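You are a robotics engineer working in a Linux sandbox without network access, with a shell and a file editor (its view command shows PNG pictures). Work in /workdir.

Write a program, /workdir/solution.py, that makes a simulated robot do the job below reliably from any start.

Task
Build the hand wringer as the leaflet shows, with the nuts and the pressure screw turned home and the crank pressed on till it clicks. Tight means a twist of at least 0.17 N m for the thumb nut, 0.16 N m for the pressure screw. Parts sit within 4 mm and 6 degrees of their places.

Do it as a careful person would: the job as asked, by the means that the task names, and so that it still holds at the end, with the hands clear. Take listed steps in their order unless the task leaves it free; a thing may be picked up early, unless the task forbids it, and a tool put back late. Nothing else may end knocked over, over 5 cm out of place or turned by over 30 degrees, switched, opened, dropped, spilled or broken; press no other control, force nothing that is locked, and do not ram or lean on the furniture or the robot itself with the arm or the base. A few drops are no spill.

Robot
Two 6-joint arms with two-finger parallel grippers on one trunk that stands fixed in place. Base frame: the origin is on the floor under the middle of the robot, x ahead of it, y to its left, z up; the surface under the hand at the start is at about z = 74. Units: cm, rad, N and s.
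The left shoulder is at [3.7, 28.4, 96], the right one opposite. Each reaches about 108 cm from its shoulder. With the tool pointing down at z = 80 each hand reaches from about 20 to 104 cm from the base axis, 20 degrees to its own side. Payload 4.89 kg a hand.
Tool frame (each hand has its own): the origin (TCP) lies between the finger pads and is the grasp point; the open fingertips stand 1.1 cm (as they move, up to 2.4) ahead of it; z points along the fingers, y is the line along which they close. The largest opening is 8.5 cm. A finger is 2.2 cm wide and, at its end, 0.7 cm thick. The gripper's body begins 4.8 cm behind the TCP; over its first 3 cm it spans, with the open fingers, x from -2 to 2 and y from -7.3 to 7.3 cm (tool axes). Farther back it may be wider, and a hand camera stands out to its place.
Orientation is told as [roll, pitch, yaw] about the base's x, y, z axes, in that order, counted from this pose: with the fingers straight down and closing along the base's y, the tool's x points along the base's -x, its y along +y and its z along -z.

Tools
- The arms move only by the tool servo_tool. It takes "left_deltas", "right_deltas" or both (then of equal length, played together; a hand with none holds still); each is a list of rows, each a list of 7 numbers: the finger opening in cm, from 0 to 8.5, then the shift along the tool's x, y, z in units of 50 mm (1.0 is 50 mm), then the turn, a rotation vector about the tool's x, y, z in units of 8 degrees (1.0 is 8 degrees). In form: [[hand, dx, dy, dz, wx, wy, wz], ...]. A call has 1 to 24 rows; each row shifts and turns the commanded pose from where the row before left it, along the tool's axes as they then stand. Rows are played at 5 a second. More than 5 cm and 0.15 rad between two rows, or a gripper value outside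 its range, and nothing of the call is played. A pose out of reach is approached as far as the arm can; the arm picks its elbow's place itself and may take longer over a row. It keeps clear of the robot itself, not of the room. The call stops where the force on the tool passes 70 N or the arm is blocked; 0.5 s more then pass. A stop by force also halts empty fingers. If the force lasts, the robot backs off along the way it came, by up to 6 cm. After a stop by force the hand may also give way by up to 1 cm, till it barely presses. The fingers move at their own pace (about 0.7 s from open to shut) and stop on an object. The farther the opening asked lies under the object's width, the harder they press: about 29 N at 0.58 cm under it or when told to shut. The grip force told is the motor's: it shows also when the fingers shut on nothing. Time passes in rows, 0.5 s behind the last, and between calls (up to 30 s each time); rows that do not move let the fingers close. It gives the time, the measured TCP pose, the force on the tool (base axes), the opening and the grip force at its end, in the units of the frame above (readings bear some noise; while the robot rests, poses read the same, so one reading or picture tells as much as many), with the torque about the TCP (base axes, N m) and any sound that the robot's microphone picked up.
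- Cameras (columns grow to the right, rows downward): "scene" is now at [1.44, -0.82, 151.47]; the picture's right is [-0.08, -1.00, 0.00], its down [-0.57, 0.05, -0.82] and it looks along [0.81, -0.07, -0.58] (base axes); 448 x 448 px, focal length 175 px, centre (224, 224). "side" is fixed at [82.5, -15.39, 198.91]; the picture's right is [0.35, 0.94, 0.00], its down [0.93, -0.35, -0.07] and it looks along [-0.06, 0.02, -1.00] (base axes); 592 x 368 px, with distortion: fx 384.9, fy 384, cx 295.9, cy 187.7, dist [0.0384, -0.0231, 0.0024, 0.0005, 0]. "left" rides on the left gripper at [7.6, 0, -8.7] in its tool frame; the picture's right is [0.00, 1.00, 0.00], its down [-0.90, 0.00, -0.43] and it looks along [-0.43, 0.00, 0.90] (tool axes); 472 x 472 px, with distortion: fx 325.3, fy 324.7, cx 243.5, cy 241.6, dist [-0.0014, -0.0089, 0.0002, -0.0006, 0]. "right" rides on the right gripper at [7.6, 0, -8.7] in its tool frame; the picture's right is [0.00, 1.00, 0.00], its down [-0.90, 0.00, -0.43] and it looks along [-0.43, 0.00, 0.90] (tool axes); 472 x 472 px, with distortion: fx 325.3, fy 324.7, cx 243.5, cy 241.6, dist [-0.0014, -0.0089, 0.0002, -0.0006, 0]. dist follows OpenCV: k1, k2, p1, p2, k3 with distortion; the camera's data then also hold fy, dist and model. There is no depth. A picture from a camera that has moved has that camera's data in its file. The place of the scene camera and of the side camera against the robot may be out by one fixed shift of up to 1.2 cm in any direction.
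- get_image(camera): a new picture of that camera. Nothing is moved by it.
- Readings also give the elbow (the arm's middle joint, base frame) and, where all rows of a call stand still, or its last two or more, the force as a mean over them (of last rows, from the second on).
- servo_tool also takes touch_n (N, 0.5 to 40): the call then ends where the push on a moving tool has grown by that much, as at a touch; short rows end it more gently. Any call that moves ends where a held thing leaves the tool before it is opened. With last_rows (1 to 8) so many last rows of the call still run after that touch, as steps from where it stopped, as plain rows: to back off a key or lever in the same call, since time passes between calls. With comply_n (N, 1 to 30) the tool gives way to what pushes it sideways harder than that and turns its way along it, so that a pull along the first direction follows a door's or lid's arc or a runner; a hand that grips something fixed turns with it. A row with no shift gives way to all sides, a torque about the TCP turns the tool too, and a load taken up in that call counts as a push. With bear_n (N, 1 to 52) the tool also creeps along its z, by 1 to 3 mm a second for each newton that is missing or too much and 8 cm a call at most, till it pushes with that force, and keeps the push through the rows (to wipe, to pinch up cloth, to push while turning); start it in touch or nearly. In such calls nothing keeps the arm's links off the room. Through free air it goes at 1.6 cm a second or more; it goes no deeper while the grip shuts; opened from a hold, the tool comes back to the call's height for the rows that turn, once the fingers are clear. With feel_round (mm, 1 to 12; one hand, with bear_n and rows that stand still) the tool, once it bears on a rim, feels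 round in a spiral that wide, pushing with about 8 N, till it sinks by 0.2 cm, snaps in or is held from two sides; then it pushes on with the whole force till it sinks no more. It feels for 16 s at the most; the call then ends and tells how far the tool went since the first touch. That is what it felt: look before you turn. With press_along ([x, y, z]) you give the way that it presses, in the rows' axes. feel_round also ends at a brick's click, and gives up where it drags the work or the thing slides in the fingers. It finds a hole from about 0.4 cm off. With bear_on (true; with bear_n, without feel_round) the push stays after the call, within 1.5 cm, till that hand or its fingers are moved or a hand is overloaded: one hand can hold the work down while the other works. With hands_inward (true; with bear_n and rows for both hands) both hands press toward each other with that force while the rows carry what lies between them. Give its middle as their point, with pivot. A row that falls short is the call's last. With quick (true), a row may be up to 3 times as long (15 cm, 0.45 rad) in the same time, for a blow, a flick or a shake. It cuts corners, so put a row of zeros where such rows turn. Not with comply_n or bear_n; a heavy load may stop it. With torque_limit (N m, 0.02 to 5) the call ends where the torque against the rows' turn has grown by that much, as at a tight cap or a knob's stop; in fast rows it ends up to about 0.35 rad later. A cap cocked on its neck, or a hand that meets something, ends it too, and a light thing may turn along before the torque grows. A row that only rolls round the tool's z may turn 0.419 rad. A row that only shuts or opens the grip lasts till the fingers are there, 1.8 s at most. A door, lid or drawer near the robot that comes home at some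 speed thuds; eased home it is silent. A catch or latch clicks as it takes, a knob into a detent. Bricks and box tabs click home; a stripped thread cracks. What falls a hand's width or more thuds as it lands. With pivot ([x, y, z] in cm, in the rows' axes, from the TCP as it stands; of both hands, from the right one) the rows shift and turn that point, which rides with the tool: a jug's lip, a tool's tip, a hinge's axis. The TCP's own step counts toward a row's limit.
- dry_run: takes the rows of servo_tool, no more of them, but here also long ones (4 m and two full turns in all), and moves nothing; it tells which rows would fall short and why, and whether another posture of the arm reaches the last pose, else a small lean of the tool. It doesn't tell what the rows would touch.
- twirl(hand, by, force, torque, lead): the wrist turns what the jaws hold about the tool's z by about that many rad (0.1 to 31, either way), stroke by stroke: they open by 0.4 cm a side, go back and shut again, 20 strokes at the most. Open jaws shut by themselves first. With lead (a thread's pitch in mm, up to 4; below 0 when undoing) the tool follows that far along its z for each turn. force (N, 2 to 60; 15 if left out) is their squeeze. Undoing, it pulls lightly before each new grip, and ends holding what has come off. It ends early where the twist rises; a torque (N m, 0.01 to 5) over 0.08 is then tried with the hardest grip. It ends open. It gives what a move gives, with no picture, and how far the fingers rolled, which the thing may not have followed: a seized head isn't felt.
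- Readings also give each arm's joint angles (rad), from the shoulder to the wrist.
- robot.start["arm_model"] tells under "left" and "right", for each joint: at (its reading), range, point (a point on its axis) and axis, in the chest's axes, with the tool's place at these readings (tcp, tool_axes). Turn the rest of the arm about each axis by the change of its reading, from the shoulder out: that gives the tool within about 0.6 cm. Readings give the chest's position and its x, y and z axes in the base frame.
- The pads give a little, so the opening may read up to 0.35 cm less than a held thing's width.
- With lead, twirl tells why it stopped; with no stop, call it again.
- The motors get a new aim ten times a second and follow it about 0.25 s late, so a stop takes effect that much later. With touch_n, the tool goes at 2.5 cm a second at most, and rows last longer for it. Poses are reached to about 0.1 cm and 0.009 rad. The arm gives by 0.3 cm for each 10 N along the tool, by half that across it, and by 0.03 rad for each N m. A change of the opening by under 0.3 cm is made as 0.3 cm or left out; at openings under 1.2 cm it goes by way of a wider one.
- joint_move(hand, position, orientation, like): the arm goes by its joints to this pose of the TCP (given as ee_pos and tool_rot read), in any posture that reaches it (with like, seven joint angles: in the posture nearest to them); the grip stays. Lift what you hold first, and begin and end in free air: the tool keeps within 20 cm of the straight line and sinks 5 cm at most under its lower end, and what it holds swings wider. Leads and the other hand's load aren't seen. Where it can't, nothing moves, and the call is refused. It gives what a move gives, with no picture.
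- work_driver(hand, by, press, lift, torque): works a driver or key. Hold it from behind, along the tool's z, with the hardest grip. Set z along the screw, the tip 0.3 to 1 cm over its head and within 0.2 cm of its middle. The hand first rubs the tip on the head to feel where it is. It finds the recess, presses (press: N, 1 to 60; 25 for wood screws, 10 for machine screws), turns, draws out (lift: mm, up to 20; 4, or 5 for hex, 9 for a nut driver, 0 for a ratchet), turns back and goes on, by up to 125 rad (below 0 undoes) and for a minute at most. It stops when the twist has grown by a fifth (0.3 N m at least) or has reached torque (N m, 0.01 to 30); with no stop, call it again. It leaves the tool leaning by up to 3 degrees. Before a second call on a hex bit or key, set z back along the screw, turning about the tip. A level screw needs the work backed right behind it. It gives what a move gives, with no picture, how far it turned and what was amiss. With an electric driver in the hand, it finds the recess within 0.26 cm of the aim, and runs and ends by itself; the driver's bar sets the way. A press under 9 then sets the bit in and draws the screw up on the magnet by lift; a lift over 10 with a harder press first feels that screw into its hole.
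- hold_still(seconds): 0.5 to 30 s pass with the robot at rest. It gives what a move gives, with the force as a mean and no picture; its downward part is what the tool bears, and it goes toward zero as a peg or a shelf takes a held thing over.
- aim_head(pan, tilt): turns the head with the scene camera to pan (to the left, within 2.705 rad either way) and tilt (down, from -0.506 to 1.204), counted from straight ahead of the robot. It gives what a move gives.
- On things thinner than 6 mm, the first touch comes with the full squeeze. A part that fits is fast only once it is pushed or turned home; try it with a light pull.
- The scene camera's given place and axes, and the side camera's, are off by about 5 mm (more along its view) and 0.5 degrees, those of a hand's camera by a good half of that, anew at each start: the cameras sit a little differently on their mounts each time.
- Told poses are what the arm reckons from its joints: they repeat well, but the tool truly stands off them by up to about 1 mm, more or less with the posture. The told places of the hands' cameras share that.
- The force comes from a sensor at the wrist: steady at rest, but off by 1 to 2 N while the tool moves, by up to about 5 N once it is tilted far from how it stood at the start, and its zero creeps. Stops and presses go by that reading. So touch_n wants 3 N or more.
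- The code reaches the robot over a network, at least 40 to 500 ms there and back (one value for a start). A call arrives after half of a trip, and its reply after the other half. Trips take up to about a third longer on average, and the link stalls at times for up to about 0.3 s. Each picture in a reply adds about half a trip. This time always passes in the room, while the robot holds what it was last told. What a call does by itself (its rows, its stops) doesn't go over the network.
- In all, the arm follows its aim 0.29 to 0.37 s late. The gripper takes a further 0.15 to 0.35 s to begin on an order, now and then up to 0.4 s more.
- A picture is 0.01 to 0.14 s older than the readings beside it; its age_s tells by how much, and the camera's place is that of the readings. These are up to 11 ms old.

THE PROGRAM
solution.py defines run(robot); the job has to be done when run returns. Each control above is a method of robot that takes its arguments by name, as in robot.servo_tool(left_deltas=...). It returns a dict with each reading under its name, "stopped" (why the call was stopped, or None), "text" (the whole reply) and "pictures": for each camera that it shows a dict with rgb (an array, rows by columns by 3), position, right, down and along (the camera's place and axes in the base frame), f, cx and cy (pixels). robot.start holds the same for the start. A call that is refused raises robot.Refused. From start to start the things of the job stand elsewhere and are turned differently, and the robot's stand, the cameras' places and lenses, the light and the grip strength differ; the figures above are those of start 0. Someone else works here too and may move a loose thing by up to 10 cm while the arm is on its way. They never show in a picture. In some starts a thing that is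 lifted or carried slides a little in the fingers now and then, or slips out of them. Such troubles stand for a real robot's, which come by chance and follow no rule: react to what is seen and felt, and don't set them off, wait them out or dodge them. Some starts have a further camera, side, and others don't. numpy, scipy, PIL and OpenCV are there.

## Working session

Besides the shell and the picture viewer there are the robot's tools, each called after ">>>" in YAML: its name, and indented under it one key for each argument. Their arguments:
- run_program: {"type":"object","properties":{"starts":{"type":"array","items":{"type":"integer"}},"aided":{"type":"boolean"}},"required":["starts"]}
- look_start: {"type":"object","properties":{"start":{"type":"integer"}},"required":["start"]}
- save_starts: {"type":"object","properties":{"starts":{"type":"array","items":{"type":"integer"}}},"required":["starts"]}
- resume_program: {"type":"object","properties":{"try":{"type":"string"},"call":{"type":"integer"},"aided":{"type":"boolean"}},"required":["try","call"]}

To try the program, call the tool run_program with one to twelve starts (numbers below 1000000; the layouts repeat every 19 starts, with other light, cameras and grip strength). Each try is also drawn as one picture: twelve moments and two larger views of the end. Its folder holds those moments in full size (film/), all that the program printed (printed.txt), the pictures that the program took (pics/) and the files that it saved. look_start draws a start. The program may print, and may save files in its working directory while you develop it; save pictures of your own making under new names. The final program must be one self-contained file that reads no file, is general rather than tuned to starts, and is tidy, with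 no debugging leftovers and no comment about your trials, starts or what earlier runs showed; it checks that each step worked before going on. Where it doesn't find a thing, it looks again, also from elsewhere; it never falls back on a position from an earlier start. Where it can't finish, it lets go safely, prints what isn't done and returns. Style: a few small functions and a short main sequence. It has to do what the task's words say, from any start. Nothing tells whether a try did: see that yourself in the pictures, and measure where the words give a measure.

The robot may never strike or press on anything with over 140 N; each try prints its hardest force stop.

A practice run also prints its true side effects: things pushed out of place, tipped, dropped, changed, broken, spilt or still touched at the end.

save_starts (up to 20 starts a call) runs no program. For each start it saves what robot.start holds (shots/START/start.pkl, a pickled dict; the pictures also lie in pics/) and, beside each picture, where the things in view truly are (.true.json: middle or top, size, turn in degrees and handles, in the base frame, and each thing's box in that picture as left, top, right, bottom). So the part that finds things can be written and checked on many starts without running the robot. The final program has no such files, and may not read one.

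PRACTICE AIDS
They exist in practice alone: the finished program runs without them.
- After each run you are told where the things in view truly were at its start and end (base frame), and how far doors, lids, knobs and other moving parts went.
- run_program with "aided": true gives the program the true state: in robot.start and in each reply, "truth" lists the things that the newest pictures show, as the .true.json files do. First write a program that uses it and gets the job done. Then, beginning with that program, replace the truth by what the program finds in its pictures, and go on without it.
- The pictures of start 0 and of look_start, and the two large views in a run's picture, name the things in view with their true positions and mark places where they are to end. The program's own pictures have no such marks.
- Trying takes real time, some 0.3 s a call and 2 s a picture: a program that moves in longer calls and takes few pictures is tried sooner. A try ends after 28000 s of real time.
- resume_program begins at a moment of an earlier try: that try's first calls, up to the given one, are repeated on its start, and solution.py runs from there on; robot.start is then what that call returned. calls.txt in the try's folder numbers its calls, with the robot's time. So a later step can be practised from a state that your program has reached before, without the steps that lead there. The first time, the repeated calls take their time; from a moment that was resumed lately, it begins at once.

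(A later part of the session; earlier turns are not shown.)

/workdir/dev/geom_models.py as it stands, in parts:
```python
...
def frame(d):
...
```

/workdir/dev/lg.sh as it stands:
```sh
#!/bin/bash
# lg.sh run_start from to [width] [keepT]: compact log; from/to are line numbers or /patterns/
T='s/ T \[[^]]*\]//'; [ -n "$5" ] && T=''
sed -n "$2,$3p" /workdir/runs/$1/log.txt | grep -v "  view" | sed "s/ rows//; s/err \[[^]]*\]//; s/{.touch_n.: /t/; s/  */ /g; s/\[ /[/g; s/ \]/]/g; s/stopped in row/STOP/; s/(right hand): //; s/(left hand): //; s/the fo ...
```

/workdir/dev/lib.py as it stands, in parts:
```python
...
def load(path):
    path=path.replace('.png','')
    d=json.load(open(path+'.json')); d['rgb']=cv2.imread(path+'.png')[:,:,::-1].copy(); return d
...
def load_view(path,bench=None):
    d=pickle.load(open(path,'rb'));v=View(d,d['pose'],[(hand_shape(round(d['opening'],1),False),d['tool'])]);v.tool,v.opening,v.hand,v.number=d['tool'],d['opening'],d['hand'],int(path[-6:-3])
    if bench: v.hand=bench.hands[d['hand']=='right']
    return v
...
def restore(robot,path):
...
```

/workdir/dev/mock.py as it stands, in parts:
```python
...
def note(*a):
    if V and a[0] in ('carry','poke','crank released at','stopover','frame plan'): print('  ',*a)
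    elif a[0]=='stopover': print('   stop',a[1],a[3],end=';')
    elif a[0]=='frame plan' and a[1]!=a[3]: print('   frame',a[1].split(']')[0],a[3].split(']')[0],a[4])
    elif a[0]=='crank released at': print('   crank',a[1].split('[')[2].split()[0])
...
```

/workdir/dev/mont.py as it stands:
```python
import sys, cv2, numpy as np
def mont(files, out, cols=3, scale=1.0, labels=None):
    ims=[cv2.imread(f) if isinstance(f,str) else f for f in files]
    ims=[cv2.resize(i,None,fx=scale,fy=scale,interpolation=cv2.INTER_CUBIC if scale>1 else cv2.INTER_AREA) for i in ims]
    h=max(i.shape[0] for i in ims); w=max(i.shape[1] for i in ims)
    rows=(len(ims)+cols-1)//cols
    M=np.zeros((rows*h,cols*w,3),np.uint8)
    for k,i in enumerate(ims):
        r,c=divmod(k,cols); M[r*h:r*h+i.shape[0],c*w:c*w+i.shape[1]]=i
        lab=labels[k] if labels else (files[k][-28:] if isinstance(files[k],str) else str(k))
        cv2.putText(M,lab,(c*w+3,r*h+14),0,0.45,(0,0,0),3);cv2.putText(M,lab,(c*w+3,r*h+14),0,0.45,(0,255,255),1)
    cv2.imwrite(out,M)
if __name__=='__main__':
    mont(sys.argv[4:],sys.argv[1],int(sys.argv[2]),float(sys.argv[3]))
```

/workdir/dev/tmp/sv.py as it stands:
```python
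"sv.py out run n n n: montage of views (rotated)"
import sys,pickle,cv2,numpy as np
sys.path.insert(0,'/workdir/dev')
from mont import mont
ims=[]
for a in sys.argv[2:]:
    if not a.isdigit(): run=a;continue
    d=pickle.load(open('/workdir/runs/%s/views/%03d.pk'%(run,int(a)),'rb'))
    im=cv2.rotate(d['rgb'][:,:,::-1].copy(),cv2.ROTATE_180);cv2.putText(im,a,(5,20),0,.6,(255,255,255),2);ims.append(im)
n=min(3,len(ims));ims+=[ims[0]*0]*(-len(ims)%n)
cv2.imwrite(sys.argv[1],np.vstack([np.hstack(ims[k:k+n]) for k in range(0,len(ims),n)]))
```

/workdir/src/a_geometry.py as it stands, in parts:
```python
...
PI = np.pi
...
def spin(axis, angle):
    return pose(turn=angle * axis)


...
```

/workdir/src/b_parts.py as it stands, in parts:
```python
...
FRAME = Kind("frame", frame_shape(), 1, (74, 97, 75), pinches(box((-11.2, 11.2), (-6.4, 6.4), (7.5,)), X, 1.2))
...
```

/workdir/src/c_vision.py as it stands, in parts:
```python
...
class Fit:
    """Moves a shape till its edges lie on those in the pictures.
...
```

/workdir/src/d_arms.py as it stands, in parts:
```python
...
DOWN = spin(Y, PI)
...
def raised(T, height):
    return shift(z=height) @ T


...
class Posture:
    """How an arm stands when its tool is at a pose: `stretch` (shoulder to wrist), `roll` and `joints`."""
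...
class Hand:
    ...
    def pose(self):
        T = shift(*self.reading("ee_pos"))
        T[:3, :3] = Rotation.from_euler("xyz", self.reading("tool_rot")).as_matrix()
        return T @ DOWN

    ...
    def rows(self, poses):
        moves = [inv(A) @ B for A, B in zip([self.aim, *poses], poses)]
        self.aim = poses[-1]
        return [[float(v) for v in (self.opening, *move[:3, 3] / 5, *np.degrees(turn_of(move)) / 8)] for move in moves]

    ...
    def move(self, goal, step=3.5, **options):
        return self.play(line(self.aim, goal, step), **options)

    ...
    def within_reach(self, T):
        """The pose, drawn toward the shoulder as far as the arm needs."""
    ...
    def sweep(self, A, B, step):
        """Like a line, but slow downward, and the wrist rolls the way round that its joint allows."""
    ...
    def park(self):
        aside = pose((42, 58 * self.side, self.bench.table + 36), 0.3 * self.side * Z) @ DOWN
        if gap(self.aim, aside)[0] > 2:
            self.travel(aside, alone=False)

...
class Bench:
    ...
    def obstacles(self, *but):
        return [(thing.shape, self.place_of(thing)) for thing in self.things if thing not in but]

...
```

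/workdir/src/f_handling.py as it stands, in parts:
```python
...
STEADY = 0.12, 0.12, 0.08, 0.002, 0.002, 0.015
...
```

View /workdir/dev/tmp/a.png

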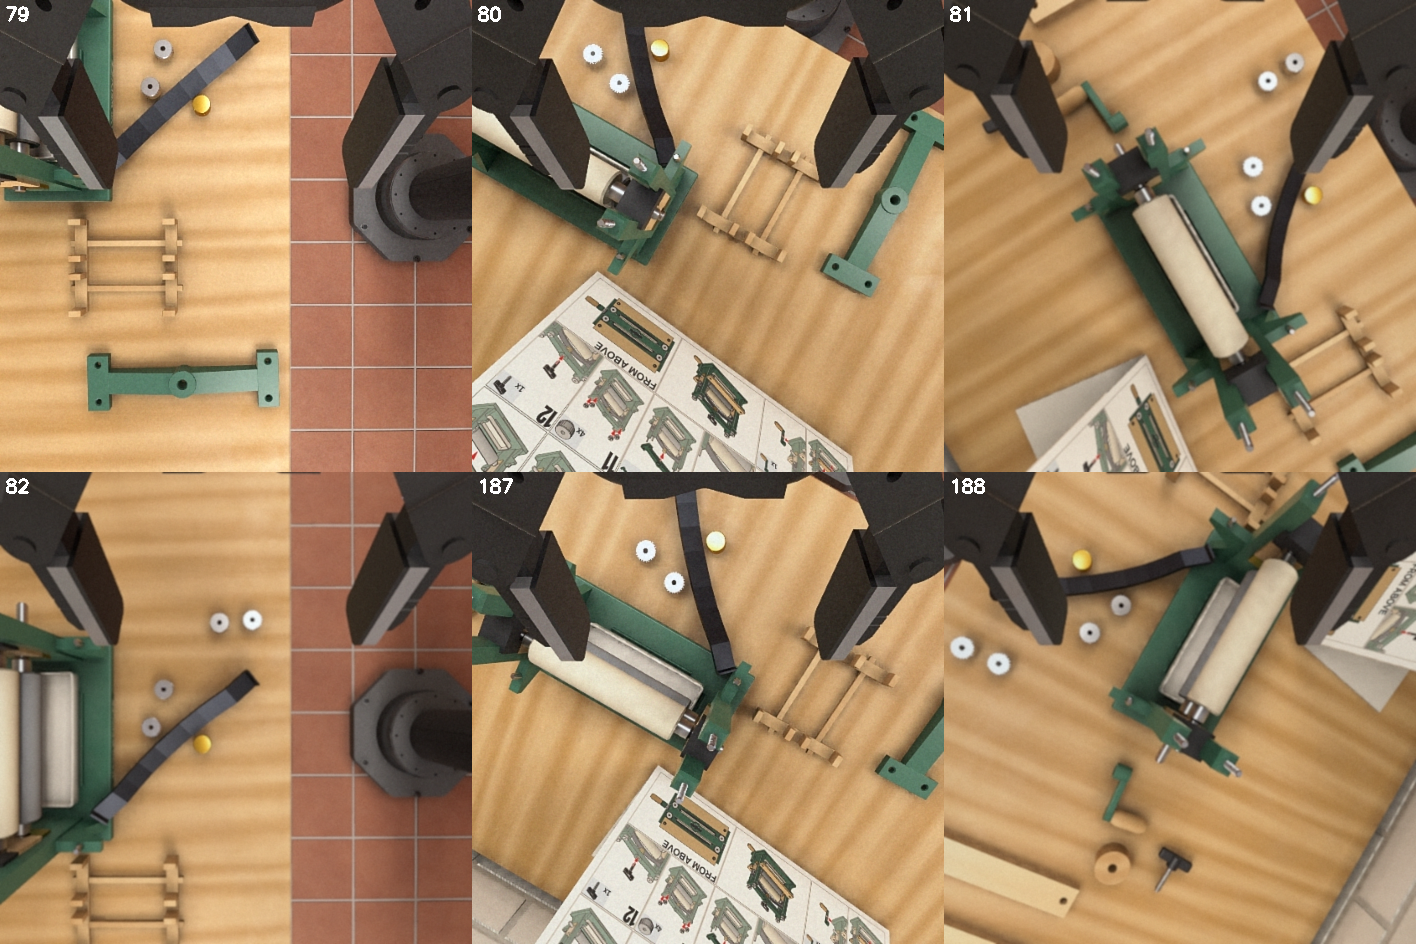

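```bash
cd /workdir && n=$(grep -n "TROUBLE the pressure" runs/029_start11/log.txt | head -1 | cut -d: -f1); dev/lg.sh 029_start11 $((n-42)) $((n+1)) 190; sed -n "$((n-42)),$((n+8))p" runs/029_start11/log.txt | grep "  view" | cut -c1-14 | tr '\n' ' '; grep -n "thrust cup" runs/029_start11/log.txt | tail -6 | cut -c1-220
```

```text
sight pressure screw [0.037 -0. 0.004 0. -0. 0.005] 0.33 111 [93.19 -19.37 74.9] [90. -0. 82.9] ends 0.26 58
 1840.4 r 7 t6} at [97.92 -23.47 76.37] F [-0.3 1.3 0.3] open 2.88/2.88 grip 0 
 1842.3 r 3 at [97.91 -23.48 76.37] F [-0.7 1.5 0.6] open 1.58/0.48 grip 31 
 1844.1 r 4 at [97.93 -23.5 80.3] F [-0.4 1.6 -1.1] open 1.58/0.48 grip 31 
 1850.1 r 24 at [78.98 -21.37 104.39] F [0.5 1.6 -0.9] open 1.58/0.48 grip 31 
 1855.8 r 24 at [53.58 -17.59 104.39] F [0.9 2.2 0.6] open 1.58/0.48 grip 31 
 1861.2 r 22 at [49.47 -16.98 80.32] F [0.1 1.9 1.8] open 1.58/0.48 grip 31 
held pressure screw ([0.01, -0.0, 0.03, -0.01, -0.0, 0.01], (0.41)) ([0.05, -0.01, -0.0, -0.01, -0.01, 0.01], (0.41)) 
 1864.7 r 5 t5} at [49.35 -17.07 77.84] F [1. 1.9 1.4] open 1.58/0.48 grip 31 
 1867.3 r 9 t4} at [49.36 -17.08 76.53] F [0.8 1.8 1.8] open 1.58/0.48 grip 31 STOP 9 touch
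 1869.2 r 3 at [49.35 -17.08 76.53] F [1.3 1.4 2.2] open 2.41/2.38 grip 0 
 1872.1 r 4 t10} at [49.34 -17.06 81.54] F [0.5 2. 1.1] open 2.41/2.38 grip 0 
carry pressure screw left 0.4 [0. 0. 2.6] [69.6 -11.69 97.51] [-179.8 67. 150.8]
 1878.1 r 24 at [43.11 -51.03 104.97] F [0.6 0.9 0.5] open 2.41/2.38 grip 0 
 1880.2 r 6 at [41.83 -58.09 109.9] F [0.8 1.1 0.] open 2.41/2.38 grip 0 
 1886.0 l 24 at [52.68 -15.07 84.64] F [0.5 0.6 -0.9] open 2.38/2.30 grip 0 
sight pressure screw [0.221 -0.001 0.002 -0. 0. 0.021] 0.32 73 [53.11 -11.86 74.88] [90. 0. 1.2] ends 0.35 33
 1890.5 l 10 t6} at [53.18 -15.16 79.8] F [0.6 0.6 -0.5] open 2.38/2.30 grip 0 
sight pressure screw [0.297 0.027 -0.003 0. 0. -0.013] 0.28 80 [53.4 -11.83 74.88] [90. 0. 0.4] ends 0.36 43
 1894.4 l 7 t6} at [53.42 -14.97 76.82] F [0.4 0.4 -0.5] open 2.38/2.30 grip 0 
 1896.5 l 3 at [53.4 -14.96 76.81] F [0.8 0.6 -0.5] open 1.01/0.00 grip 33 
 1898.2 l 4 at [53.42 -14.98 80.82] F [0.3 0.5 -1.8] open 1.01/0.00 grip 33 
 1904.0 l 24 at [69.6 -11.61 100.89] F [-0.3 -0.1 -1.] open 1.01/0.00 grip 33 
 1905.1 l 1 at [69.61 -11.59 100.86] F [-0.2 0.2 -1.2] open 1.01/0.00 grip 33 
held pressure screw ([0.04, -0.03, 0.03, 0.0, -0.0, 0.0], (0.5)) ([0.03, -0.03, 0.05, 0.0, -0.02, 0.0], (0.5)) 
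sight frame [0.028 -0.034 -0.072 0.001 -0. -0.] 0.64 69 [71.28 -12.68 73.99] [-0. 0. -89.3] ends 0.64 67
 1908.0 l 2 at [69.69 -11.74 99.36] F [-0.2 0. -1.1] open 1.01/0.00 grip 33 
 1909.9 l 5 t4} at [69.67 -11.69 98.] F [-1.1 1.9 1.] open 1.01/0.00 grip 33 
 1911.7 l 8 t4} at [69.6 -11.65 97.73] F [0.3 2.8 -2.2] open 1.01/0.00 grip 32 STOP 5 touch
brought pressure screw 0 0.36
 1913.6 l 3 at [69.69 -11.75 97.86] F [-0.1 0.4 -1.3] open 1.84/1.81 grip 0 
 1916.1 l 3 t10} at [66.51 -9.93 99.42] F [0. 0.3 -1.] open 1.84/1.81 grip 0 
 1921.9 l 24 at [44.15 51.4 109.7] F [0.3 -0.7 -0.7] open 1.84/1.81 grip 0 {'heard': 'thud'}
 1923.4 l 3 at [41.83 57.87 109.69] F [0.4 -1.2 -0.3] open 1.84/1.81 grip 0 
 1927.9 r 18 at [71.16 -12.74 103.85] F [0.7 0.3 -0.3] open 6.62/6.60 grip 0 
sight frame [-0.008 -0.02 -0.02 -0.001 -0.001 0.] 0.54 325 [71.25 -12.68 74.01] [-0. -0.1 -89.3] ends 0.49 203
sight pressure screw [0.003 0.011 0.083 -0.013 -0.001 0.505] 0.09 124 [71.27 -12.65 94.05] [-0.2 0.8 89.6] ends 0.07 47
TROUBLE the pressure screw doesn't stand in its hole 1929.1
 1931.6 r 5 at [63.03 -3.37 107.58] F [0.6 -0.5 -0.4] open 8.53/8.50 grip 0 
  view 113 rig   view 114 lef   view 115 lef   view 116 lef   view 117 rig   view 118 rig   view 119 rig   view 120 rig   view 121 rig 625:sight thrust cup [ 0.048 -0.052 -0.007  0.     0.     0.002] 0.61 34 [ 56.71 -35.92  74.  ] [-0.   0.  96.6] ends 0.56 23
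628:sight thrust cup [ 0.036 -0.024 -0.007  0.     0.     0.   ] 0.55 42 [ 56.75 -35.94  74.  ] [ 0.  -0.  96.6] ends 0.51 28
634:held thrust cup ([-0.04, -0.01, 0.09, 0.0, 0.01, 0.0], np.float64(0.61)) ([-0.08, -0.01, 0.14, 0.0, 0.01, 0.0], np.float64(0.63)) 
639:brought thrust cup 0 -0.18
643:TRUTH [('wringer frame', [71.2, -12.6, 84.9], -89.0, 0), ('thrust cup', [71.3, -12.7, 91.7], -148.0, 1)]
645:sight thrust cup [ 0.02  -0.061 -0.156  0.001  0.017  0.001] 0.66 33 [ 71.26 -12.71  90.89] [ 1.  -0.1 90.8] ends 0.63 22
```

```bash
cd /workdir && for s in 4 12; do for n in $(grep -n "TROUBLE the middle bearing doesn" runs/029_start$s/log.txt | cut -d: -f1); do dev/lg.sh 029_start$s $((n-12)) $((n+1)) 190; echo; done; done;  n=$(grep -n "TROUBLE something" runs/029_start5/log.txt | cut -d: -f1); dev/lg.sh 029_start5 $((n-16)) $((n+14)) 190
```

```text
 press 6.69 [0. -1.4 25.2]
 430.7 r 2 at [79.88 -29.14 94.01] F [-3. -0.9 27.3] open 2.00/2.20 grip 6 
 press 5.76 [-2.6 -3.2 27.9]
 431.9 r 2 at [79.87 -29.1 93.93] F [1. 0. 43.9] open 2.09/2.20 grip 9 
 press 5.68 [1.4 -2.3 44.5]
 434.9 r 2 at [79.81 -29.19 91.85] F [-3.8 2.1 1.6] open 2.36/2.20 grip 19 STOP 2 the held thing left the tool; the commanded 
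 press 3.6 [-3.4 -0.2 2.2]
 436.0 r 2 at [79.89 -29.16 93.77] F [-0.6 4.5 -0.3] open 2.23/2.20 grip 1 STOP 2 the held thing left the tool; the commanded 
sight middle bearing [-0.043 -0.094 0.099 -0.033 0.001 -0.004] 0.58 77 [81.1 -29.27 86.51] [0.1 -1.9 -98.1] ends 0.62 66
TRUTH [('wringer frame', [82.7, -18.1, 84.9], -98.0, 0), ('middle bearing', [81.2, -29.2, 88.5], -98.0, 2), ('middle bearing', [65.3, -6.8, 75.9], 167.0, 0)]
 438.9 r 4 at [79.87 -28.98 99.49] F [0.1 2. -0.9] open 2.20/2.20 grip 0 
TROUBLE the middle bearing doesn't come to rest where it should 438.9
 443.1 r 17 at [78.1 -11.66 107.05] F [1.4 -1.3 0.3] open 8.51/8.50 grip 0 

 press 6.38 [-1.2 -3.2 19.8]
 526.7 r 2 at [81.65 -29.21 93.98] F [0.2 -4.3 26.] open 1.97/2.20 grip 4 
 press 5.84 [0.4 -2.4 28.6]
 528.1 r 2 at [81.68 -29.16 93.82] F [1.6 -3.1 40.5] open 2.11/2.20 grip 10 
 press 5.68 [1.8 -1.2 43.1]
 530.6 r 2 at [81.63 -29.27 91.42] F [-1. -2.8 0.3] open 2.33/2.20 grip 18 STOP 2 the held thing left the tool; the commanded 
 press 3.28 [-0.8 -0.9 2.9]
 532.5 r 2 at [81.74 -29.07 93.2] F [-0.7 -1.2 -4.6] open 1.97/2.20 grip 6 STOP 2 the held thing left the tool; the commanded 
sight middle bearing [-0.087 -0.07 0.037 -0.034 0.014 0.002] 0.64 69 [82.75 -29.2 86.03] [-0.9 -1.9 -92.7] ends 0.71 57
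TRUTH [('wringer frame', [83.4, -17.9, 84.9], -93.0, 0), ('middle bearing', [82.9, -29.1, 88.0], 87.0, 2), ('middle bearing', [60.1, -4.6, 75.9], -101.0, 0)]
 536.2 r 5 at [81.56 -29.12 99.37] F [-0.3 -2. -3.] open 2.16/2.20 grip 0 
TROUBLE the middle bearing doesn't come to rest where it should 536.2
 541.4 r 21 at [77.78 -11.84 106.73] F [-0.3 -0.5 0.4] open 8.52/8.50 grip 0 

 press 6.62 [-2.6 -3.2 22.6]
 624.1 r 2 at [82.55 -6.85 94.05] F [-2.9 -7.3 25.7] open 1.97/2.20 grip 6 
 press 5.89 [-3. -5. 28.5]
 625.4 r 2 at [82.56 -6.8 93.94] F [-1.3 -5.8 39.4] open 2.09/2.20 grip 9 
 press 5.78 [-1.4 -3.5 42.2]
 627.7 r 2 at [82.59 -6.92 91.65] F [-1.2 -2.4 -0.6] open 2.40/2.20 grip 17 STOP 2 the held thing left the tool; the commanded 
 press 3.49 [-1.3 -0.1 2.2]
 629.5 r 2 at [82.69 -6.73 93.52] F [-0.5 -2.5 -4.1] open 1.97/2.20 grip 4 STOP 2 the held thing left the tool; the commanded 
sight middle bearing [-0.072 -0.048 0.015 -0.031 0.01 0.009] 0.66 69 [83.83 -6.83 86.23] [-0.8 -1.8 -92.3] ends 0.72 57
TRUTH [('wringer frame', [83.4, -17.9, 84.9], -93.0, 0), ('middle bearing', [82.9, -29.1, 84.8], 87.0, 1), ('middle bearing', [83.9, -6.8, 88.3], -93.0, 2)]
 633.6 r 4 at [82.66 -6.7 99.33] F [0. -2. -2.9] open 2.23/2.20 grip 0 
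TROUBLE the middle bearing doesn't come to rest where it should 633.6
 637.8 r 16 at [77.73 -11.89 106.83] F [0.2 -1.2 0.8] open 8.52/8.50 grip 0 

sight pressure screw [-0.177 -0.063 0.004 0. -0. 0.013] 0.44 74 [86.11 -24.91 74.93] [90. -0. 86.4] ends 0.29 35
 1668.0 r 10 t6} at [91.08 -28.77 79.44] F [0.4 0.4 1.] open 2.91/2.88 grip 0 
sight pressure screw [-0.016 0.029 0.005 0. -0. -0.002] 0.39 97 [86.1 -24.88 74.93] [90. -0. 86.2] ends 0.3 50
 1671.6 r 7 t6} at [91.05 -28.69 76.36] F [0.8 0. 1.3] open 2.91/2.88 grip 0 
 1673.4 r 3 at [91.04 -28.69 76.36] F [0.6 0.1 1.7] open 1.59/0.48 grip 42 
 1675.1 r 4 at [91.05 -28.66 80.35] F [0.7 0.1 -0.3] open 1.59/0.48 grip 42 
 1681.0 r 24 at [74.19 -23.57 104.37] F [1. 0.7 -0.5] open 1.59/0.48 grip 42 
 1686.6 r 24 at [48.85 -16.03 104.38] F [0.4 2.2 -1.7] open 1.59/0.48 grip 42 
 1691.6 r 21 at [45.75 -15.26 80.32] F [-0.2 2.5 -1.1] open 1.59/0.48 grip 41 
held pressure screw ([0.09, -0.02, 0.02, -0.01, 0.0, 0.0], (0.27)) ([0.38, -0.03, 0.29, -0.0, 0.07, 0.0], (0.46)) SLID
 1694.9 r 5 t5} at [45.32 -15.27 77.75] F [-0.1 2.3 -1.1] open 1.59/0.48 grip 42 
 1697.5 r 9 t4} at [45.31 -15.27 77.45] F [0.1 2.1 -1.] open 1.59/0.48 grip 41 
 1698.7 r 2 at [45.3 -15.27 81.44] F [-0.5 2.7 -1.8] open 1.59/0.48 grip 41 
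TROUBLE something is in the way of putting the pressure screw down 1698.7
 1700.4 r 4 at [39.34 -12.26 80.37] F [0.2 2. -1.4] open 1.59/0.48 grip 42 
held pressure screw ([-0.01, -0.0, 0.0, -0.0, 0.0, -0.0], (0.47)) ([-0.03, -0.01, 0.04, -0.0, 0.01, -0.0], (0.47)) 
 1703.5 r 5 t5} at [39.33 -12.23 78.67] F [-0.1 2.4 -1.2] open 1.59/0.48 grip 41 {'right hand out of reach, approached as far as the arm can': "row 4 (row 4: the arm would meet the robot's b
 1706.0 r 9 t4} at [39.33 -12.23 78.67] F [-0.1 2.5 -1.] open 1.59/0.48 grip 42 
 1707.3 r 2 at [39.34 -12.25 82.7] F [-0.2 2.6 -1.9] open 1.59/0.48 grip 42 
 1708.9 r 4 at [39.34 -3.25 83.02] F [-0.2 2.1 -1.5] open 1.59/0.48 grip 42 
 1710.5 r 4 at [40.34 4.74 80.25] F [-0.1 2.2 -1.] open 1.59/0.48 grip 42 
held pressure screw ([-0.0, -0.0, 0.0, -0.0, 0.0, 0.0], (0.47)) ([-0.02, -0.0, 0.02, -0.0, 0.0, 0.0], (0.47)) 
 1713.7 r 5 t5} at [40.35 4.74 77.8] F [0. 2.4 -0.8] open 1.59/0.48 grip 42 
 1716.3 r 9 t4} at [40.37 4.77 77.16] F [-0.3 2. -0.8] open 1.59/0.48 grip 42 
 1717.5 r 2 at [40.38 4.73 81.12] F [-0.2 1.9 -1.6] open 1.59/0.48 grip 42 
 1723.2 r 24 at [41.23 0.2 85.44] F [0. 2.5 -0.9] open 1.59/0.48 grip 42 
```

```bash
cd /workdir && grep -h -B2 "brought pressure" runs/029_*/log.txt runs/026_*/log.txt | grep -v "^--" | sed 's/err \[[^]]*\]//; s/ T \[[^]]*\]//; s/  */ /g' | cut -c1-130; grep -o "out of reach.*" runs/029_*/log.txt | cut -c1-330 | head; python3 - <<'EOF'
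import sys,glob;sys.path.insert(0,'dev')
from mont import mont
f=[]
for s in (14,16,17,11): f+=sorted(glob.glob('runs/029_start%d/over/*pressure*'%s))[:(2 if s!=11 else 4)]
f+=sorted(glob.glob('runs/029_start3/over/*pressure*'))[2:4]
mont(f,'dev/tmp/a.png',4,0.55)
EOF
```

```text
 1909.9 l 5 rows {'touch_n': 4} at [ 69.67 -11.69 98. ] F [-1.1 1.9 1. ] open 1.01/0.00 grip 33 
 1911.7 l 8 rows {'touch_n': 4} at [ 69.6 -11.65 97.73] F [ 0.3 2.8 -2.2] open 1.01/0.00 grip 32 stopped in row 5 (left hand): the
brought pressure screw 0 0.36
 2101.9 r 5 rows {'touch_n': 4} at [ 74.31 -23.31 98.16] F [ 1.4 -1.8 -2.2] open 1.01/0.00 grip 38 
 2104.4 r 8 rows {'touch_n': 4} at [ 74.26 -23.22 97.44] F [ 0.9 -2. -2.1] open 1.01/0.00 grip 38 stopped in row 8 (right hand): t
brought pressure screw 0 -0.17
 1942.7 r 5 rows {'touch_n': 4} at [ 72.86 -19.33 98.03] F [ 0.5 1. -0.8] open 0.99/0.00 grip 36 
 1944.5 r 8 rows {'touch_n': 4} at [ 72.87 -19.25 97.69] F [ 1.3 3. -4.3] open 0.99/0.00 grip 35 stopped in row 4 (right hand): th
brought pressure screw 0 0.31
 2068.7 r 5 rows {'touch_n': 4} at [ 71.97 -18.35 98.38] F [-7.3 -3. -0.3] open 0.99/0.00 grip 36 
 2070.8 r 8 rows {'touch_n': 4} at [ 71.96 -18.45 98.13] F [-7.1 -3.5 -1. ] open 0.99/0.00 grip 36 stopped in row 6 (right hand): 
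brought pressure screw 0 0.36
 1838.8 r 5 rows {'touch_n': 4} at [ 73.62 -19.76 98.26] F [ 0.4 2.7 -1.8] open 1.01/0.00 grip 35 
 1841.4 r 8 rows {'touch_n': 4} at [ 73.52 -19.69 97.45] F [ 0. 2.7 -1.3] open 1.01/0.00 grip 35 stopped in row 8 (right hand): th
brought pressure screw 0 -0.24
 1794.2 r 5 rows {'touch_n': 4} at [65.7 -9.39 98.03] F [1.1 2.9 1. ] open 0.96/0.00 grip 41 
 1796.3 r 8 rows {'touch_n': 4} at [65.7 -9.4 97.33] F [-0.7 3.4 -4.3] open 0.96/0.00 grip 42 stopped in row 7 (right hand): the f
brought pressure screw 0 -0.09
 1725.7 r 5 rows {'touch_n': 4} at [66.94 1.46 98.52] F [-1.9 1. -1.7] open 1.00/0.00 grip 32 
 1728.2 r 8 rows {'touch_n': 4} at [66.97 1.45 97.64] F [-1.8 1. -1.5] open 1.00/0.00 grip 32 
brought pressure screw 0 -0.29
 1680.7 r 5 rows {'touch_n': 4} at [ 68.97 -18.73 98.44] F [0.9 1.2 0.1] open 0.97/0.00 grip 38 
 1682.2 r 8 rows {'touch_n': 4} at [ 69.01 -18.8 98.23] F [ 0. 1.4 -2.1] open 0.97/0.00 grip 38 stopped in row 4 (right hand): the
brought pressure screw 0 0.39
runs/029_start5/log.txt:out of reach, approached as far as the arm can': "row 4 (row 4: the arm would meet the robot's body; short by 0.4 cm and 0.0 rad)"}
```

View /workdir/dev/tmp/a.png

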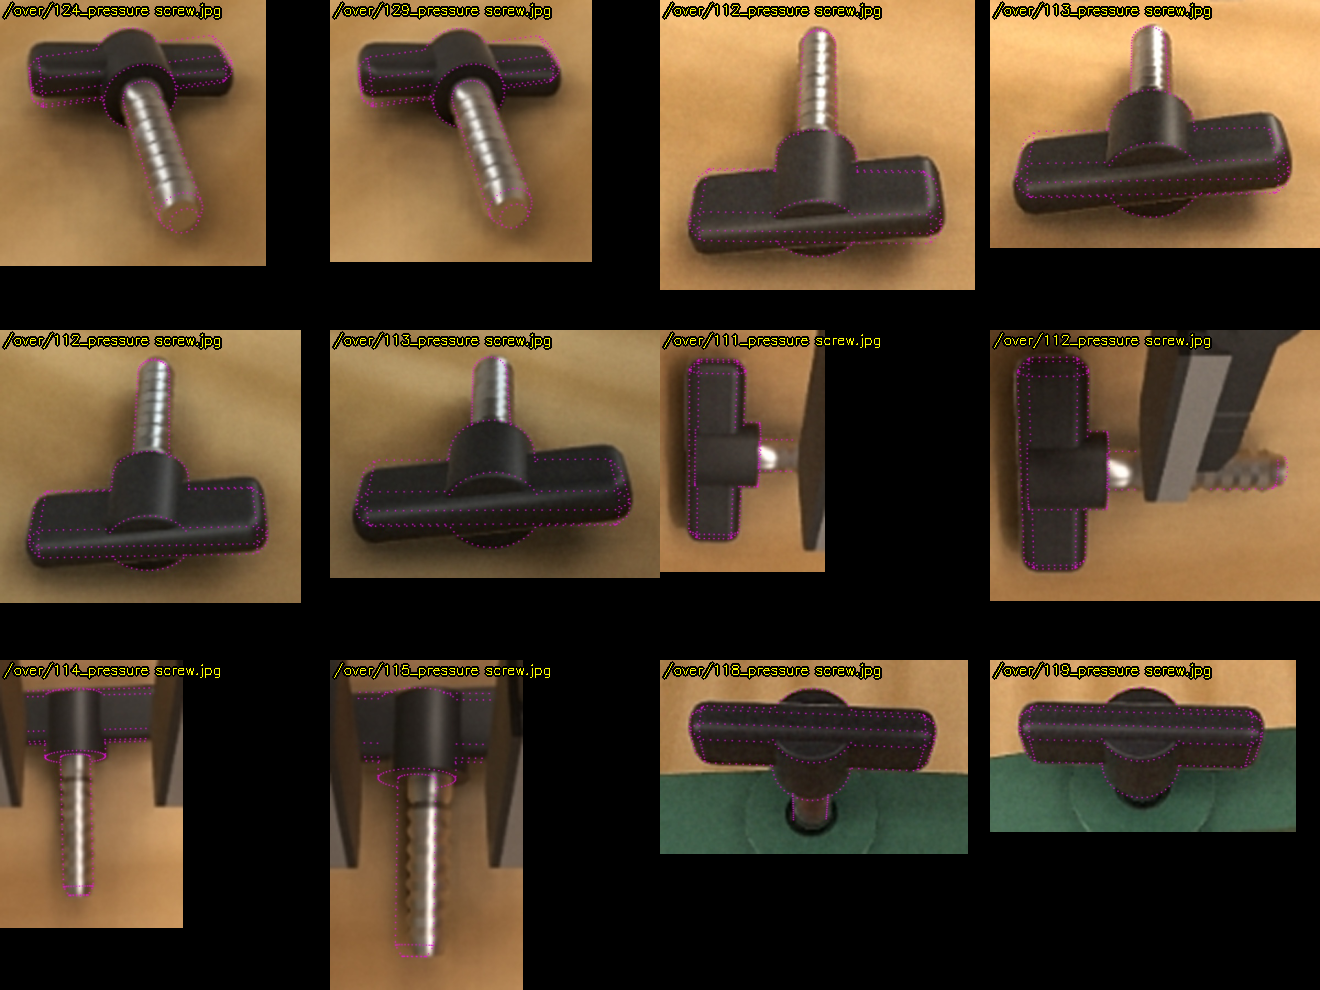

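```bash
cd /workdir && python3 dev/tmp/sv.py dev/tmp/a.png 029_start11 116 117 118 119 120 121; cat > dev/tmp/ff.py <<'EOF'
exec(open('/workdir/dev/lib.py').read())
import types
def offline(run,state):
    R=types.SimpleNamespace(start=pickle.load(open('/workdir/shots/0/start.pkl','rb')))
    return restore(R,'/workdir/runs/%s/state_%d.pk'%(run,state))
if __name__=='__main__':
  b=offline('029_start10',12)
  for ns in (187,188),(189,190):
    views=[load_view('/workdir/runs/029_start10/views/%03d.pk'%n,b) for n in ns]
    T=b.frame.pose
    for sp in [0.6, 0.6, 0.03, 0.001, 0.001, 0.03],STEADY:
        for vs in views,views[:1],views[1:]:
            f=Fit([(v,FRAME.shape) for v in vs],T,T,sp,b.obstacles(b.frame),5);print(round(f.score,2),round(f.evidence),f.step.round(3))
EOF
python3 dev/tmp/ff.py; grep -h "^frame [0-9]" runs/029_*/log.txt | cut -c1-12 | tr '\n' ' '
```

```text
0.32 869 [ 0.076  0.054 -0.016  0.002 -0.001  0.008]
0.47 389 [-0.011  0.144  0.039  0.002 -0.001 -0.   ]
0.42 488 [ 0.13  -0.096 -0.067  0.001 -0.001 -0.004]
0.35 869 [ 0.092 -0.069 -0.176  0.001 -0.001 -0.004]
0.49 389 [-0.004  0.141  0.086  0.004 -0.002 -0.   ]
0.43 485 [ 0.109 -0.073 -0.156  0.001 -0.001 -0.004]
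0.32 931 [-0.098  0.077  0.041  0.001  0.001  0.003]
0.48 445 [-0.084  0.124  0.032  0.002 -0.    -0.   ]
0.42 490 [ 0.139 -0.094 -0.069  0.001 -0.001 -0.004]
0.33 922 [ 0.032  0.077 -0.187  0.003  0.001  0.007]
0.49 445 [-0.09   0.133  0.062  0.004  0.    -0.   ]
0.44 490 [ 0.128 -0.073 -0.144  0.002 -0.001 -0.004]
frame 0.0 [8 frame 0.05 [ frame 0.05 [ frame 0.05 [ frame 0.47 [ frame 0.46 [ frame 0.46 [ frame 0.47 [ frame 0.48 [ frame 0.47 [ frame 0.45 [ frame 0.52 [ frame 0.48 [ frame 0.52 [ frame 0.51 [ frame 0.52 [ frame 0.48 [ frame 0.49 [ frame 0.4 [6 frame 0.4 [6 frame 0.41 [ frame 0.41 [ frame 0.4 [6 
```

View /workdir/dev/tmp/a.png

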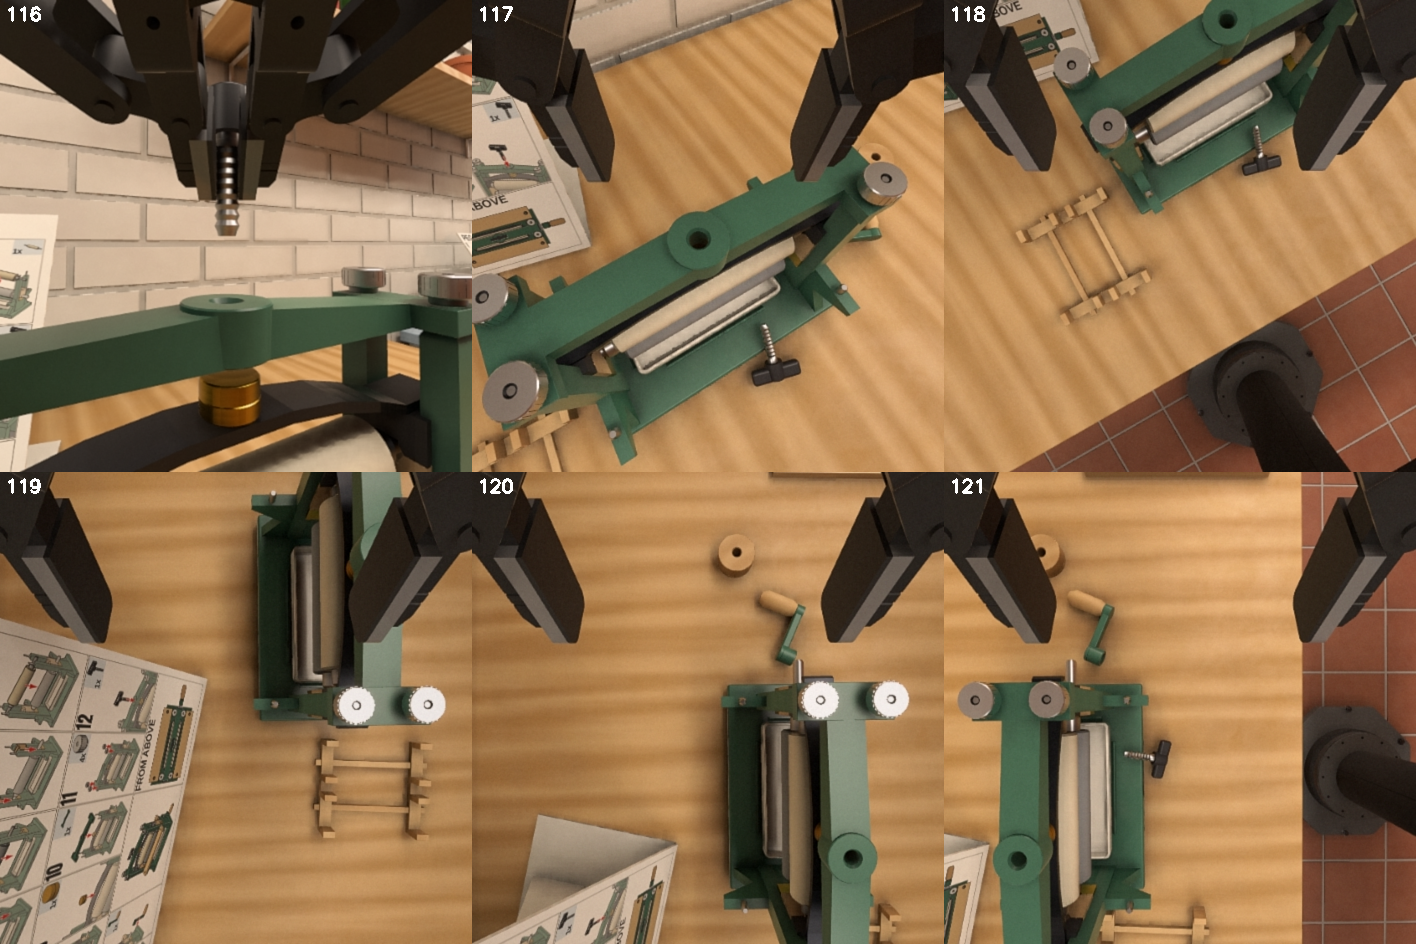

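```bash
cd /workdir
cat > dev/exp/dry.py <<'EOF'

def probe(bench):
    rng=np.random.default_rng(int(bench.hands[1].pose[0,3]*1000))
    for hand in bench.hands:
        hand.move(hand.within_reach(raised(hand.aim, max(0, bench.table + 38 - hand.aim[2, 3]))));hand.park()
    hand=bench.hands[1];out=[]
    while len(out)<350:
        T=pose((rng.uniform(33,62),rng.uniform(-55,25),rng.uniform(76,108)),rng.uniform(-PI,PI)*Z)@spin(Y,rng.uniform(0,1.6))@spin(Z,rng.choice([0,PI,PI/2,-PI/2]))@DOWN
        P=Posture(hand.side,T)
        if not P.sound or min(P.joints[:,0].min()+0*1,99)>40: continue
        way=hand.sweep(hand.aim,T,3.5);way=way[::-1][::int(np.ceil(len(way)/20))][::-1]
        if not all(Posture(hand.side,W).sound for W in way): continue
        aim=hand.aim;rows=hand.rows(way);hand.aim=aim
        try: r=bench.robot.dry_run(right_deltas=rows)
        except bench.robot.Refused as e: note('refused',e);continue
        out.append((way,r['text']))
    pickle.dump(out,open('dry.pk','wb'))
STEPS=[('probe',probe)]
EOF
python3 dev/build.py exp dev/exp/dry.py 0 1; for s in 5 11 12; do grep -A14 "TROUBLE.*slipped" runs/029_start$s/log.txt | grep -E "TROUBLE" ; grep -E "stopover|TROUBLE.*(slip|where it was)" runs/029_start$s/log.txt | sed 's/  */ /g' | cut -c1-170; done; grep -h -A40 "TROUBLE the top bearing slipped" runs/029_start12/log.txt | grep -E "found top b|sight top b|carry|TROUBLE" | cut -c1-170
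```

```text
TROUBLE the feed board slipped out of the fingers 2001.8
TROUBLE the top bearing isn't where it was 587.1
stopover pressure screw right (1.0, 0) [ 86.29 -24.85 74.92] [90. -0. 85.6] -> [ 49.2 -10.02 74.88] [90. 0. 0.]
TROUBLE the feed board slipped out of the fingers 2001.8
TROUBLE the bronze bearing slipped out of the fingers 355.1
stopover bronze bearing left (0.2, 0) [ 56.44 -16.73 74.02] [ 0. 0. -177.6] -> [53.89 -5.83 74. ] [0. 0. 0.]
TROUBLE the bronze bearing slipped out of the fingers 355.1
stopover pressure screw right (1.0, 0) [ 93.24 -19.37 74.89] [90. -0. 83.8] -> [ 52.89 -11.86 74.88] [90. 0. 0.]
TROUBLE the bronze bearing slipped out of the fingers 261.0
TROUBLE the top bearing slipped out of the fingers 738.5
TROUBLE the crank slipped out of the fingers 2417.4
TROUBLE the bronze bearing slipped out of the fingers 261.0
TROUBLE the top bearing slipped out of the fingers 738.5
TROUBLE the top bearing isn't where it was 766.9
stopover leaf spring left (0, 0) [80.41 32.47 73.87] [-0.000e+00 -1.000e-01 -1.675e+02] -> [68.9 31.11 74. ] [ 0. 0. 180.]
stopover crank right (0.6, 0) [ 79.69 -35.38 75.09] [-90. 0. 6.7] -> [ 58. -57.87 75.09] [-90. 0. 0.]
stopover thumb nut right (0, 0) [ 69.05 -21.41 74.01] [ -0. -0. -95.8] -> [ 56.9 -30.89 74. ] [0. 0. 0.]
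stopover pressure screw right (-0.2, 0) [ 97.17 -43.95 74.87] [90. 0. 26.9] -> [ 57.9 -26.92 74.88] [90. 0. 0.]
TROUBLE the crank slipped out of the fingers 2417.4
TROUBLE the top bearing slipped out of the fingers 738.5
found top bearing 0.56 [ 60.78 -18.42  74.04] [  -0.     0.  -125.6]
found top bearing 0.55 [ 59.07 -33.38  74.01] [  -0.    -0.  -156.2]
carry top bearing right 0 [0.  0.  1.8] [ 82.87 -29.15  95.86] [-179.9   -0.   177.2]
sight top bearing [-0.067 -0.044 -0.016  0.    -0.     0.001] 0.59 69 [ 59.01 -33.42  74.  ] [  -0.     0.  -156.1] ends 0.62 46
sight top bearing [-0.063  1.045 -0.005 -0.     0.     0.013] 0.01 89 [ 58.95 -32.38  73.99] [   0.    -0.  -155.4] ends 0.0 59
TROUBLE the top bearing isn't where it was 766.9
found top bearing 0.59 [ 60.76 -18.41  74.02] [  -0.     0.  -125.5]
found top bearing 0.57 [ 68.65 -34.38  73.99] [   0.     0.  -163.3]
carry top bearing right 0 [0.  0.  1.8] [ 82.87 -29.15  95.86] [-179.9   -0.   177.2]
sight top bearing [-0.017 -0.059 -0.016 -0.    -0.     0.002] 0.59 69 [ 68.63 -34.44  73.97] [   0.     0.  -163.2] ends 0.63 46
sight top bearing [-0.006 -0.008 -0.031  0.     0.    -0.001] 0.56 88 [ 68.62 -34.45  73.94] [  -0.     0.  -163.3] ends 0.61 59
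```

>>> run_program:
  starts: [0,1,2]
  aided: true

```text
start 0: the program ran to its end; ended at 31 s after 354 calls; force stops 0; side effects: none; picture: runs/030_start0/film.png
truly, at the start (base frame, cm): wringer frame middle [87.9, -12.1, 84.9], turned -91.0 degrees; drip pan middle [71.1, -41.9, 74.9], turned 5.0 degrees; bronze bearing middle [73.0, -7.0, 74.9], turned -173.0 degrees; bronze bearing middle [65.8, -24.2, 74.9], turned -106.0 degrees; middle bearing middle [61.4, -5.5, 75.9], turned -72.0 degrees; middle bearing middle [61.9, 2.1, 75.9], turned -150.0 degrees; top bearing middle [72.2, -24.5, 75.1], turned -142.0 degrees; top bearing middle [68.6, -31.4, 75.1], turned 71.0 degrees; drive roller middle [80.9, 7.9, 76.7], turned 92.0 degrees; top roller middle [79.4, 14.9, 76.7], turned -88.0 degrees; leaf spring middle [83.9, 40.6, 75.6], turned 171.0 degrees; thrust cup middle [62.5, -34.6, 74.7], turned -179.0 degrees; top bridge middle [77.0, 25.6, 75.0], turned -4.0 degrees; feed board middle [78.3, -49.4, 74.5], turned -1.0 degrees; feed board middle [82.2, -60.9, 74.5], turned 173.0 degrees; thumb nut middle [67.7, -4.8, 74.7], turned -39.0 degrees
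truly, at the end (base frame, cm): wringer frame middle [87.9, -12.1, 84.9], turned -91.0 degrees; drip pan middle [71.1, -41.9, 74.9], turned 5.0 degrees; bronze bearing middle [73.0, -7.0, 74.9], turned -173.0 degrees; bronze bearing middle [65.8, -24.2, 74.9], turned -106.0 degrees; middle bearing middle [61.4, -5.5, 75.9], turned -72.0 degrees; middle bearing middle [61.9, 2.1, 75.9], turned -150.0 degrees; top bearing middle [72.2, -24.5, 75.1], turned -142.0 degrees; top bearing middle [68.6, -31.4, 75.1], turned 71.0 degrees; drive roller middle [80.9, 7.9, 76.7], turned 92.0 degrees; top roller middle [79.4, 14.9, 76.7], turned -88.0 degrees; leaf spring middle [83.9, 40.6, 75.6], turned 171.0 degrees; thrust cup middle [62.5, -34.6, 74.7], turned -179.0 degrees; top bridge middle [77.0, 25.6, 75.0], turned -4.0 degrees; feed board middle [78.3, -49.4, 74.5], turned -1.0 degrees; feed board middle [82.2, -60.9, 74.5], turned 173.0 degrees; thumb nut middle [67.7, -4.8, 74.7], turned -39.0 degrees
steps 1 time 8.8 cpu 4

start 1: the program ran to its end; ended at 105 s after 354 calls; force stops 0; side effects: none; picture: runs/030_start1/film.png
truly, at the start (base frame, cm): wringer frame middle [68.6, 2.4, 84.9], turned -88.0 degrees; drip pan middle [48.8, -28.8, 74.9], turned 6.0 degrees; bronze bearing middle [46.5, 15.3, 74.9], turned -83.0 degrees; bronze bearing middle [43.5, -18.8, 74.9], turned -106.0 degrees; middle bearing middle [50.5, -10.5, 75.9], turned -165.0 degrees; middle bearing middle [49.5, 9.3, 75.9], turned -81.0 degrees; top bearing middle [42.2, 4.1, 75.1], turned -89.0 degrees; top bearing middle [43.4, -11.9, 75.1], turned -109.0 degrees; drive roller middle [59.1, 22.0, 76.7], turned 90.0 degrees; top roller middle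 [57.8, 29.0, 76.7], turned -90.0 degrees; leaf spring middle [59.7, 54.5, 75.6], turned 139.0 degrees; thrust cup middle [83.4, -35.8, 74.7], turned 169.0 degrees; top bridge middle [57.2, 38.8, 75.0], turned 1.0 degrees; feed board middle [56.9, -36.7, 74.5], turned -1.0 degrees; feed board middle [64.4, -49.0, 74.5], turned 4.0 degrees; thumb nut middle [39.7, 14.5, 74.7], turned -106.0 degrees
truly, at the end (base frame, cm): wringer frame middle [68.6, 2.4, 84.9], turned -88.0 degrees; drip pan middle [48.8, -28.8, 74.9], turned 6.0 degrees; bronze bearing middle [46.5, 15.3, 74.9], turned -83.0 degrees; bronze bearing middle [43.5, -18.8, 74.9], turned -106.0 degrees; middle bearing middle [50.5, -10.5, 75.9], turned -165.0 degrees; middle bearing middle [49.5, 9.3, 75.9], turned -81.0 degrees; top bearing middle [42.2, 4.1, 75.1], turned -89.0 degrees; top bearing middle [43.4, -11.9, 75.1], turned -109.0 degrees; drive roller middle [59.1, 22.0, 76.7], turned 90.0 degrees; top roller middle [57.8, 29.0, 76.7], turned -90.0 degrees; leaf spring middle [59.7, 54.5, 75.6], turned 139.0 degrees; thrust cup middle [83.4, -35.8, 74.7], turned 169.0 degrees; top bridge middle [57.2, 38.8, 75.0], turned 1.0 degrees; feed board middle [56.9, -36.7, 74.5], turned -1.0 degrees; feed board middle [64.4, -49.0, 74.5], turned 4.0 degrees; thumb nut middle [39.7, 14.5, 74.7], turned -106.0 degrees
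steps 1 time 10.0 cpu 4

start 2: the program ran to its end; ended at 35 s after 354 calls; force stops 0; side effects: none; picture: runs/030_start2/film.png
truly, at the start (base frame, cm): wringer frame middle [70.7, -18.7, 84.9], turned -88.0 degrees; drip pan middle [94.8, -47.3, 74.9], turned 95.0 degrees; bronze bearing middle [52.3, -17.7, 74.9], turned -20.0 degrees; bronze bearing middle [45.8, -17.3, 74.9], turned -159.0 degrees; middle bearing middle [59.3, -46.8, 75.9], turned -13.0 degrees; middle bearing middle [46.5, 0.1, 75.9], turned 85.0 degrees; top bearing middle [48.2, -9.0, 75.1], turned -83.0 degrees; top bearing middle [50.0, -46.8, 75.1], turned -108.0 degrees; drive roller middle [65.8, 1.2, 76.7], turned 97.0 degrees; top roller middle [63.7, 8.1, 76.7], turned -83.0 degrees; leaf spring middle [62.7, 29.7, 75.6], turned 10.0 degrees; thrust cup middle [82.0, -41.5, 74.7], turned -130.0 degrees; top bridge middle [61.8, 17.9, 75.0], turned -2.0 degrees; feed board middle [64.8, -55.1, 74.5], turned -179.0 degrees; feed board middle [68.7, -66.7, 74.5], turned -23.0 degrees; thumb nut middle [53.8, -10.1, 74.7], turned 64.0 degrees
truly, at the end (base frame, cm): wringer frame middle [70.7, -18.7, 84.9], turned -88.0 degrees; drip pan middle [94.8, -47.3, 74.9], turned 95.0 degrees; bronze bearing middle [52.3, -17.7, 74.9], turned -20.0 degrees; bronze bearing middle [45.8, -17.3, 74.9], turned -159.0 degrees; middle bearing middle [59.3, -46.8, 75.9], turned -13.0 degrees; middle bearing middle [46.5, 0.1, 75.9], turned 85.0 degrees; top bearing middle [48.2, -9.0, 75.1], turned -83.0 degrees; top bearing middle [50.0, -46.8, 75.1], turned -108.0 degrees; drive roller middle [65.8, 1.2, 76.7], turned 97.0 degrees; top roller middle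 [63.7, 8.1, 76.7], turned -83.0 degrees; leaf spring middle [62.7, 29.7, 75.6], turned 10.0 degrees; thrust cup middle [82.0, -41.5, 74.7], turned -130.0 degrees; top bridge middle [61.8, 17.9, 75.0], turned -2.0 degrees; feed board middle [64.8, -55.1, 74.5], turned -179.0 degrees; feed board middle [68.7, -66.7, 74.5], turned -23.0 degrees; thumb nut middle [53.8, -10.1, 74.7], turned 64.0 degrees
steps 1 time 8.7 cpu 4
```

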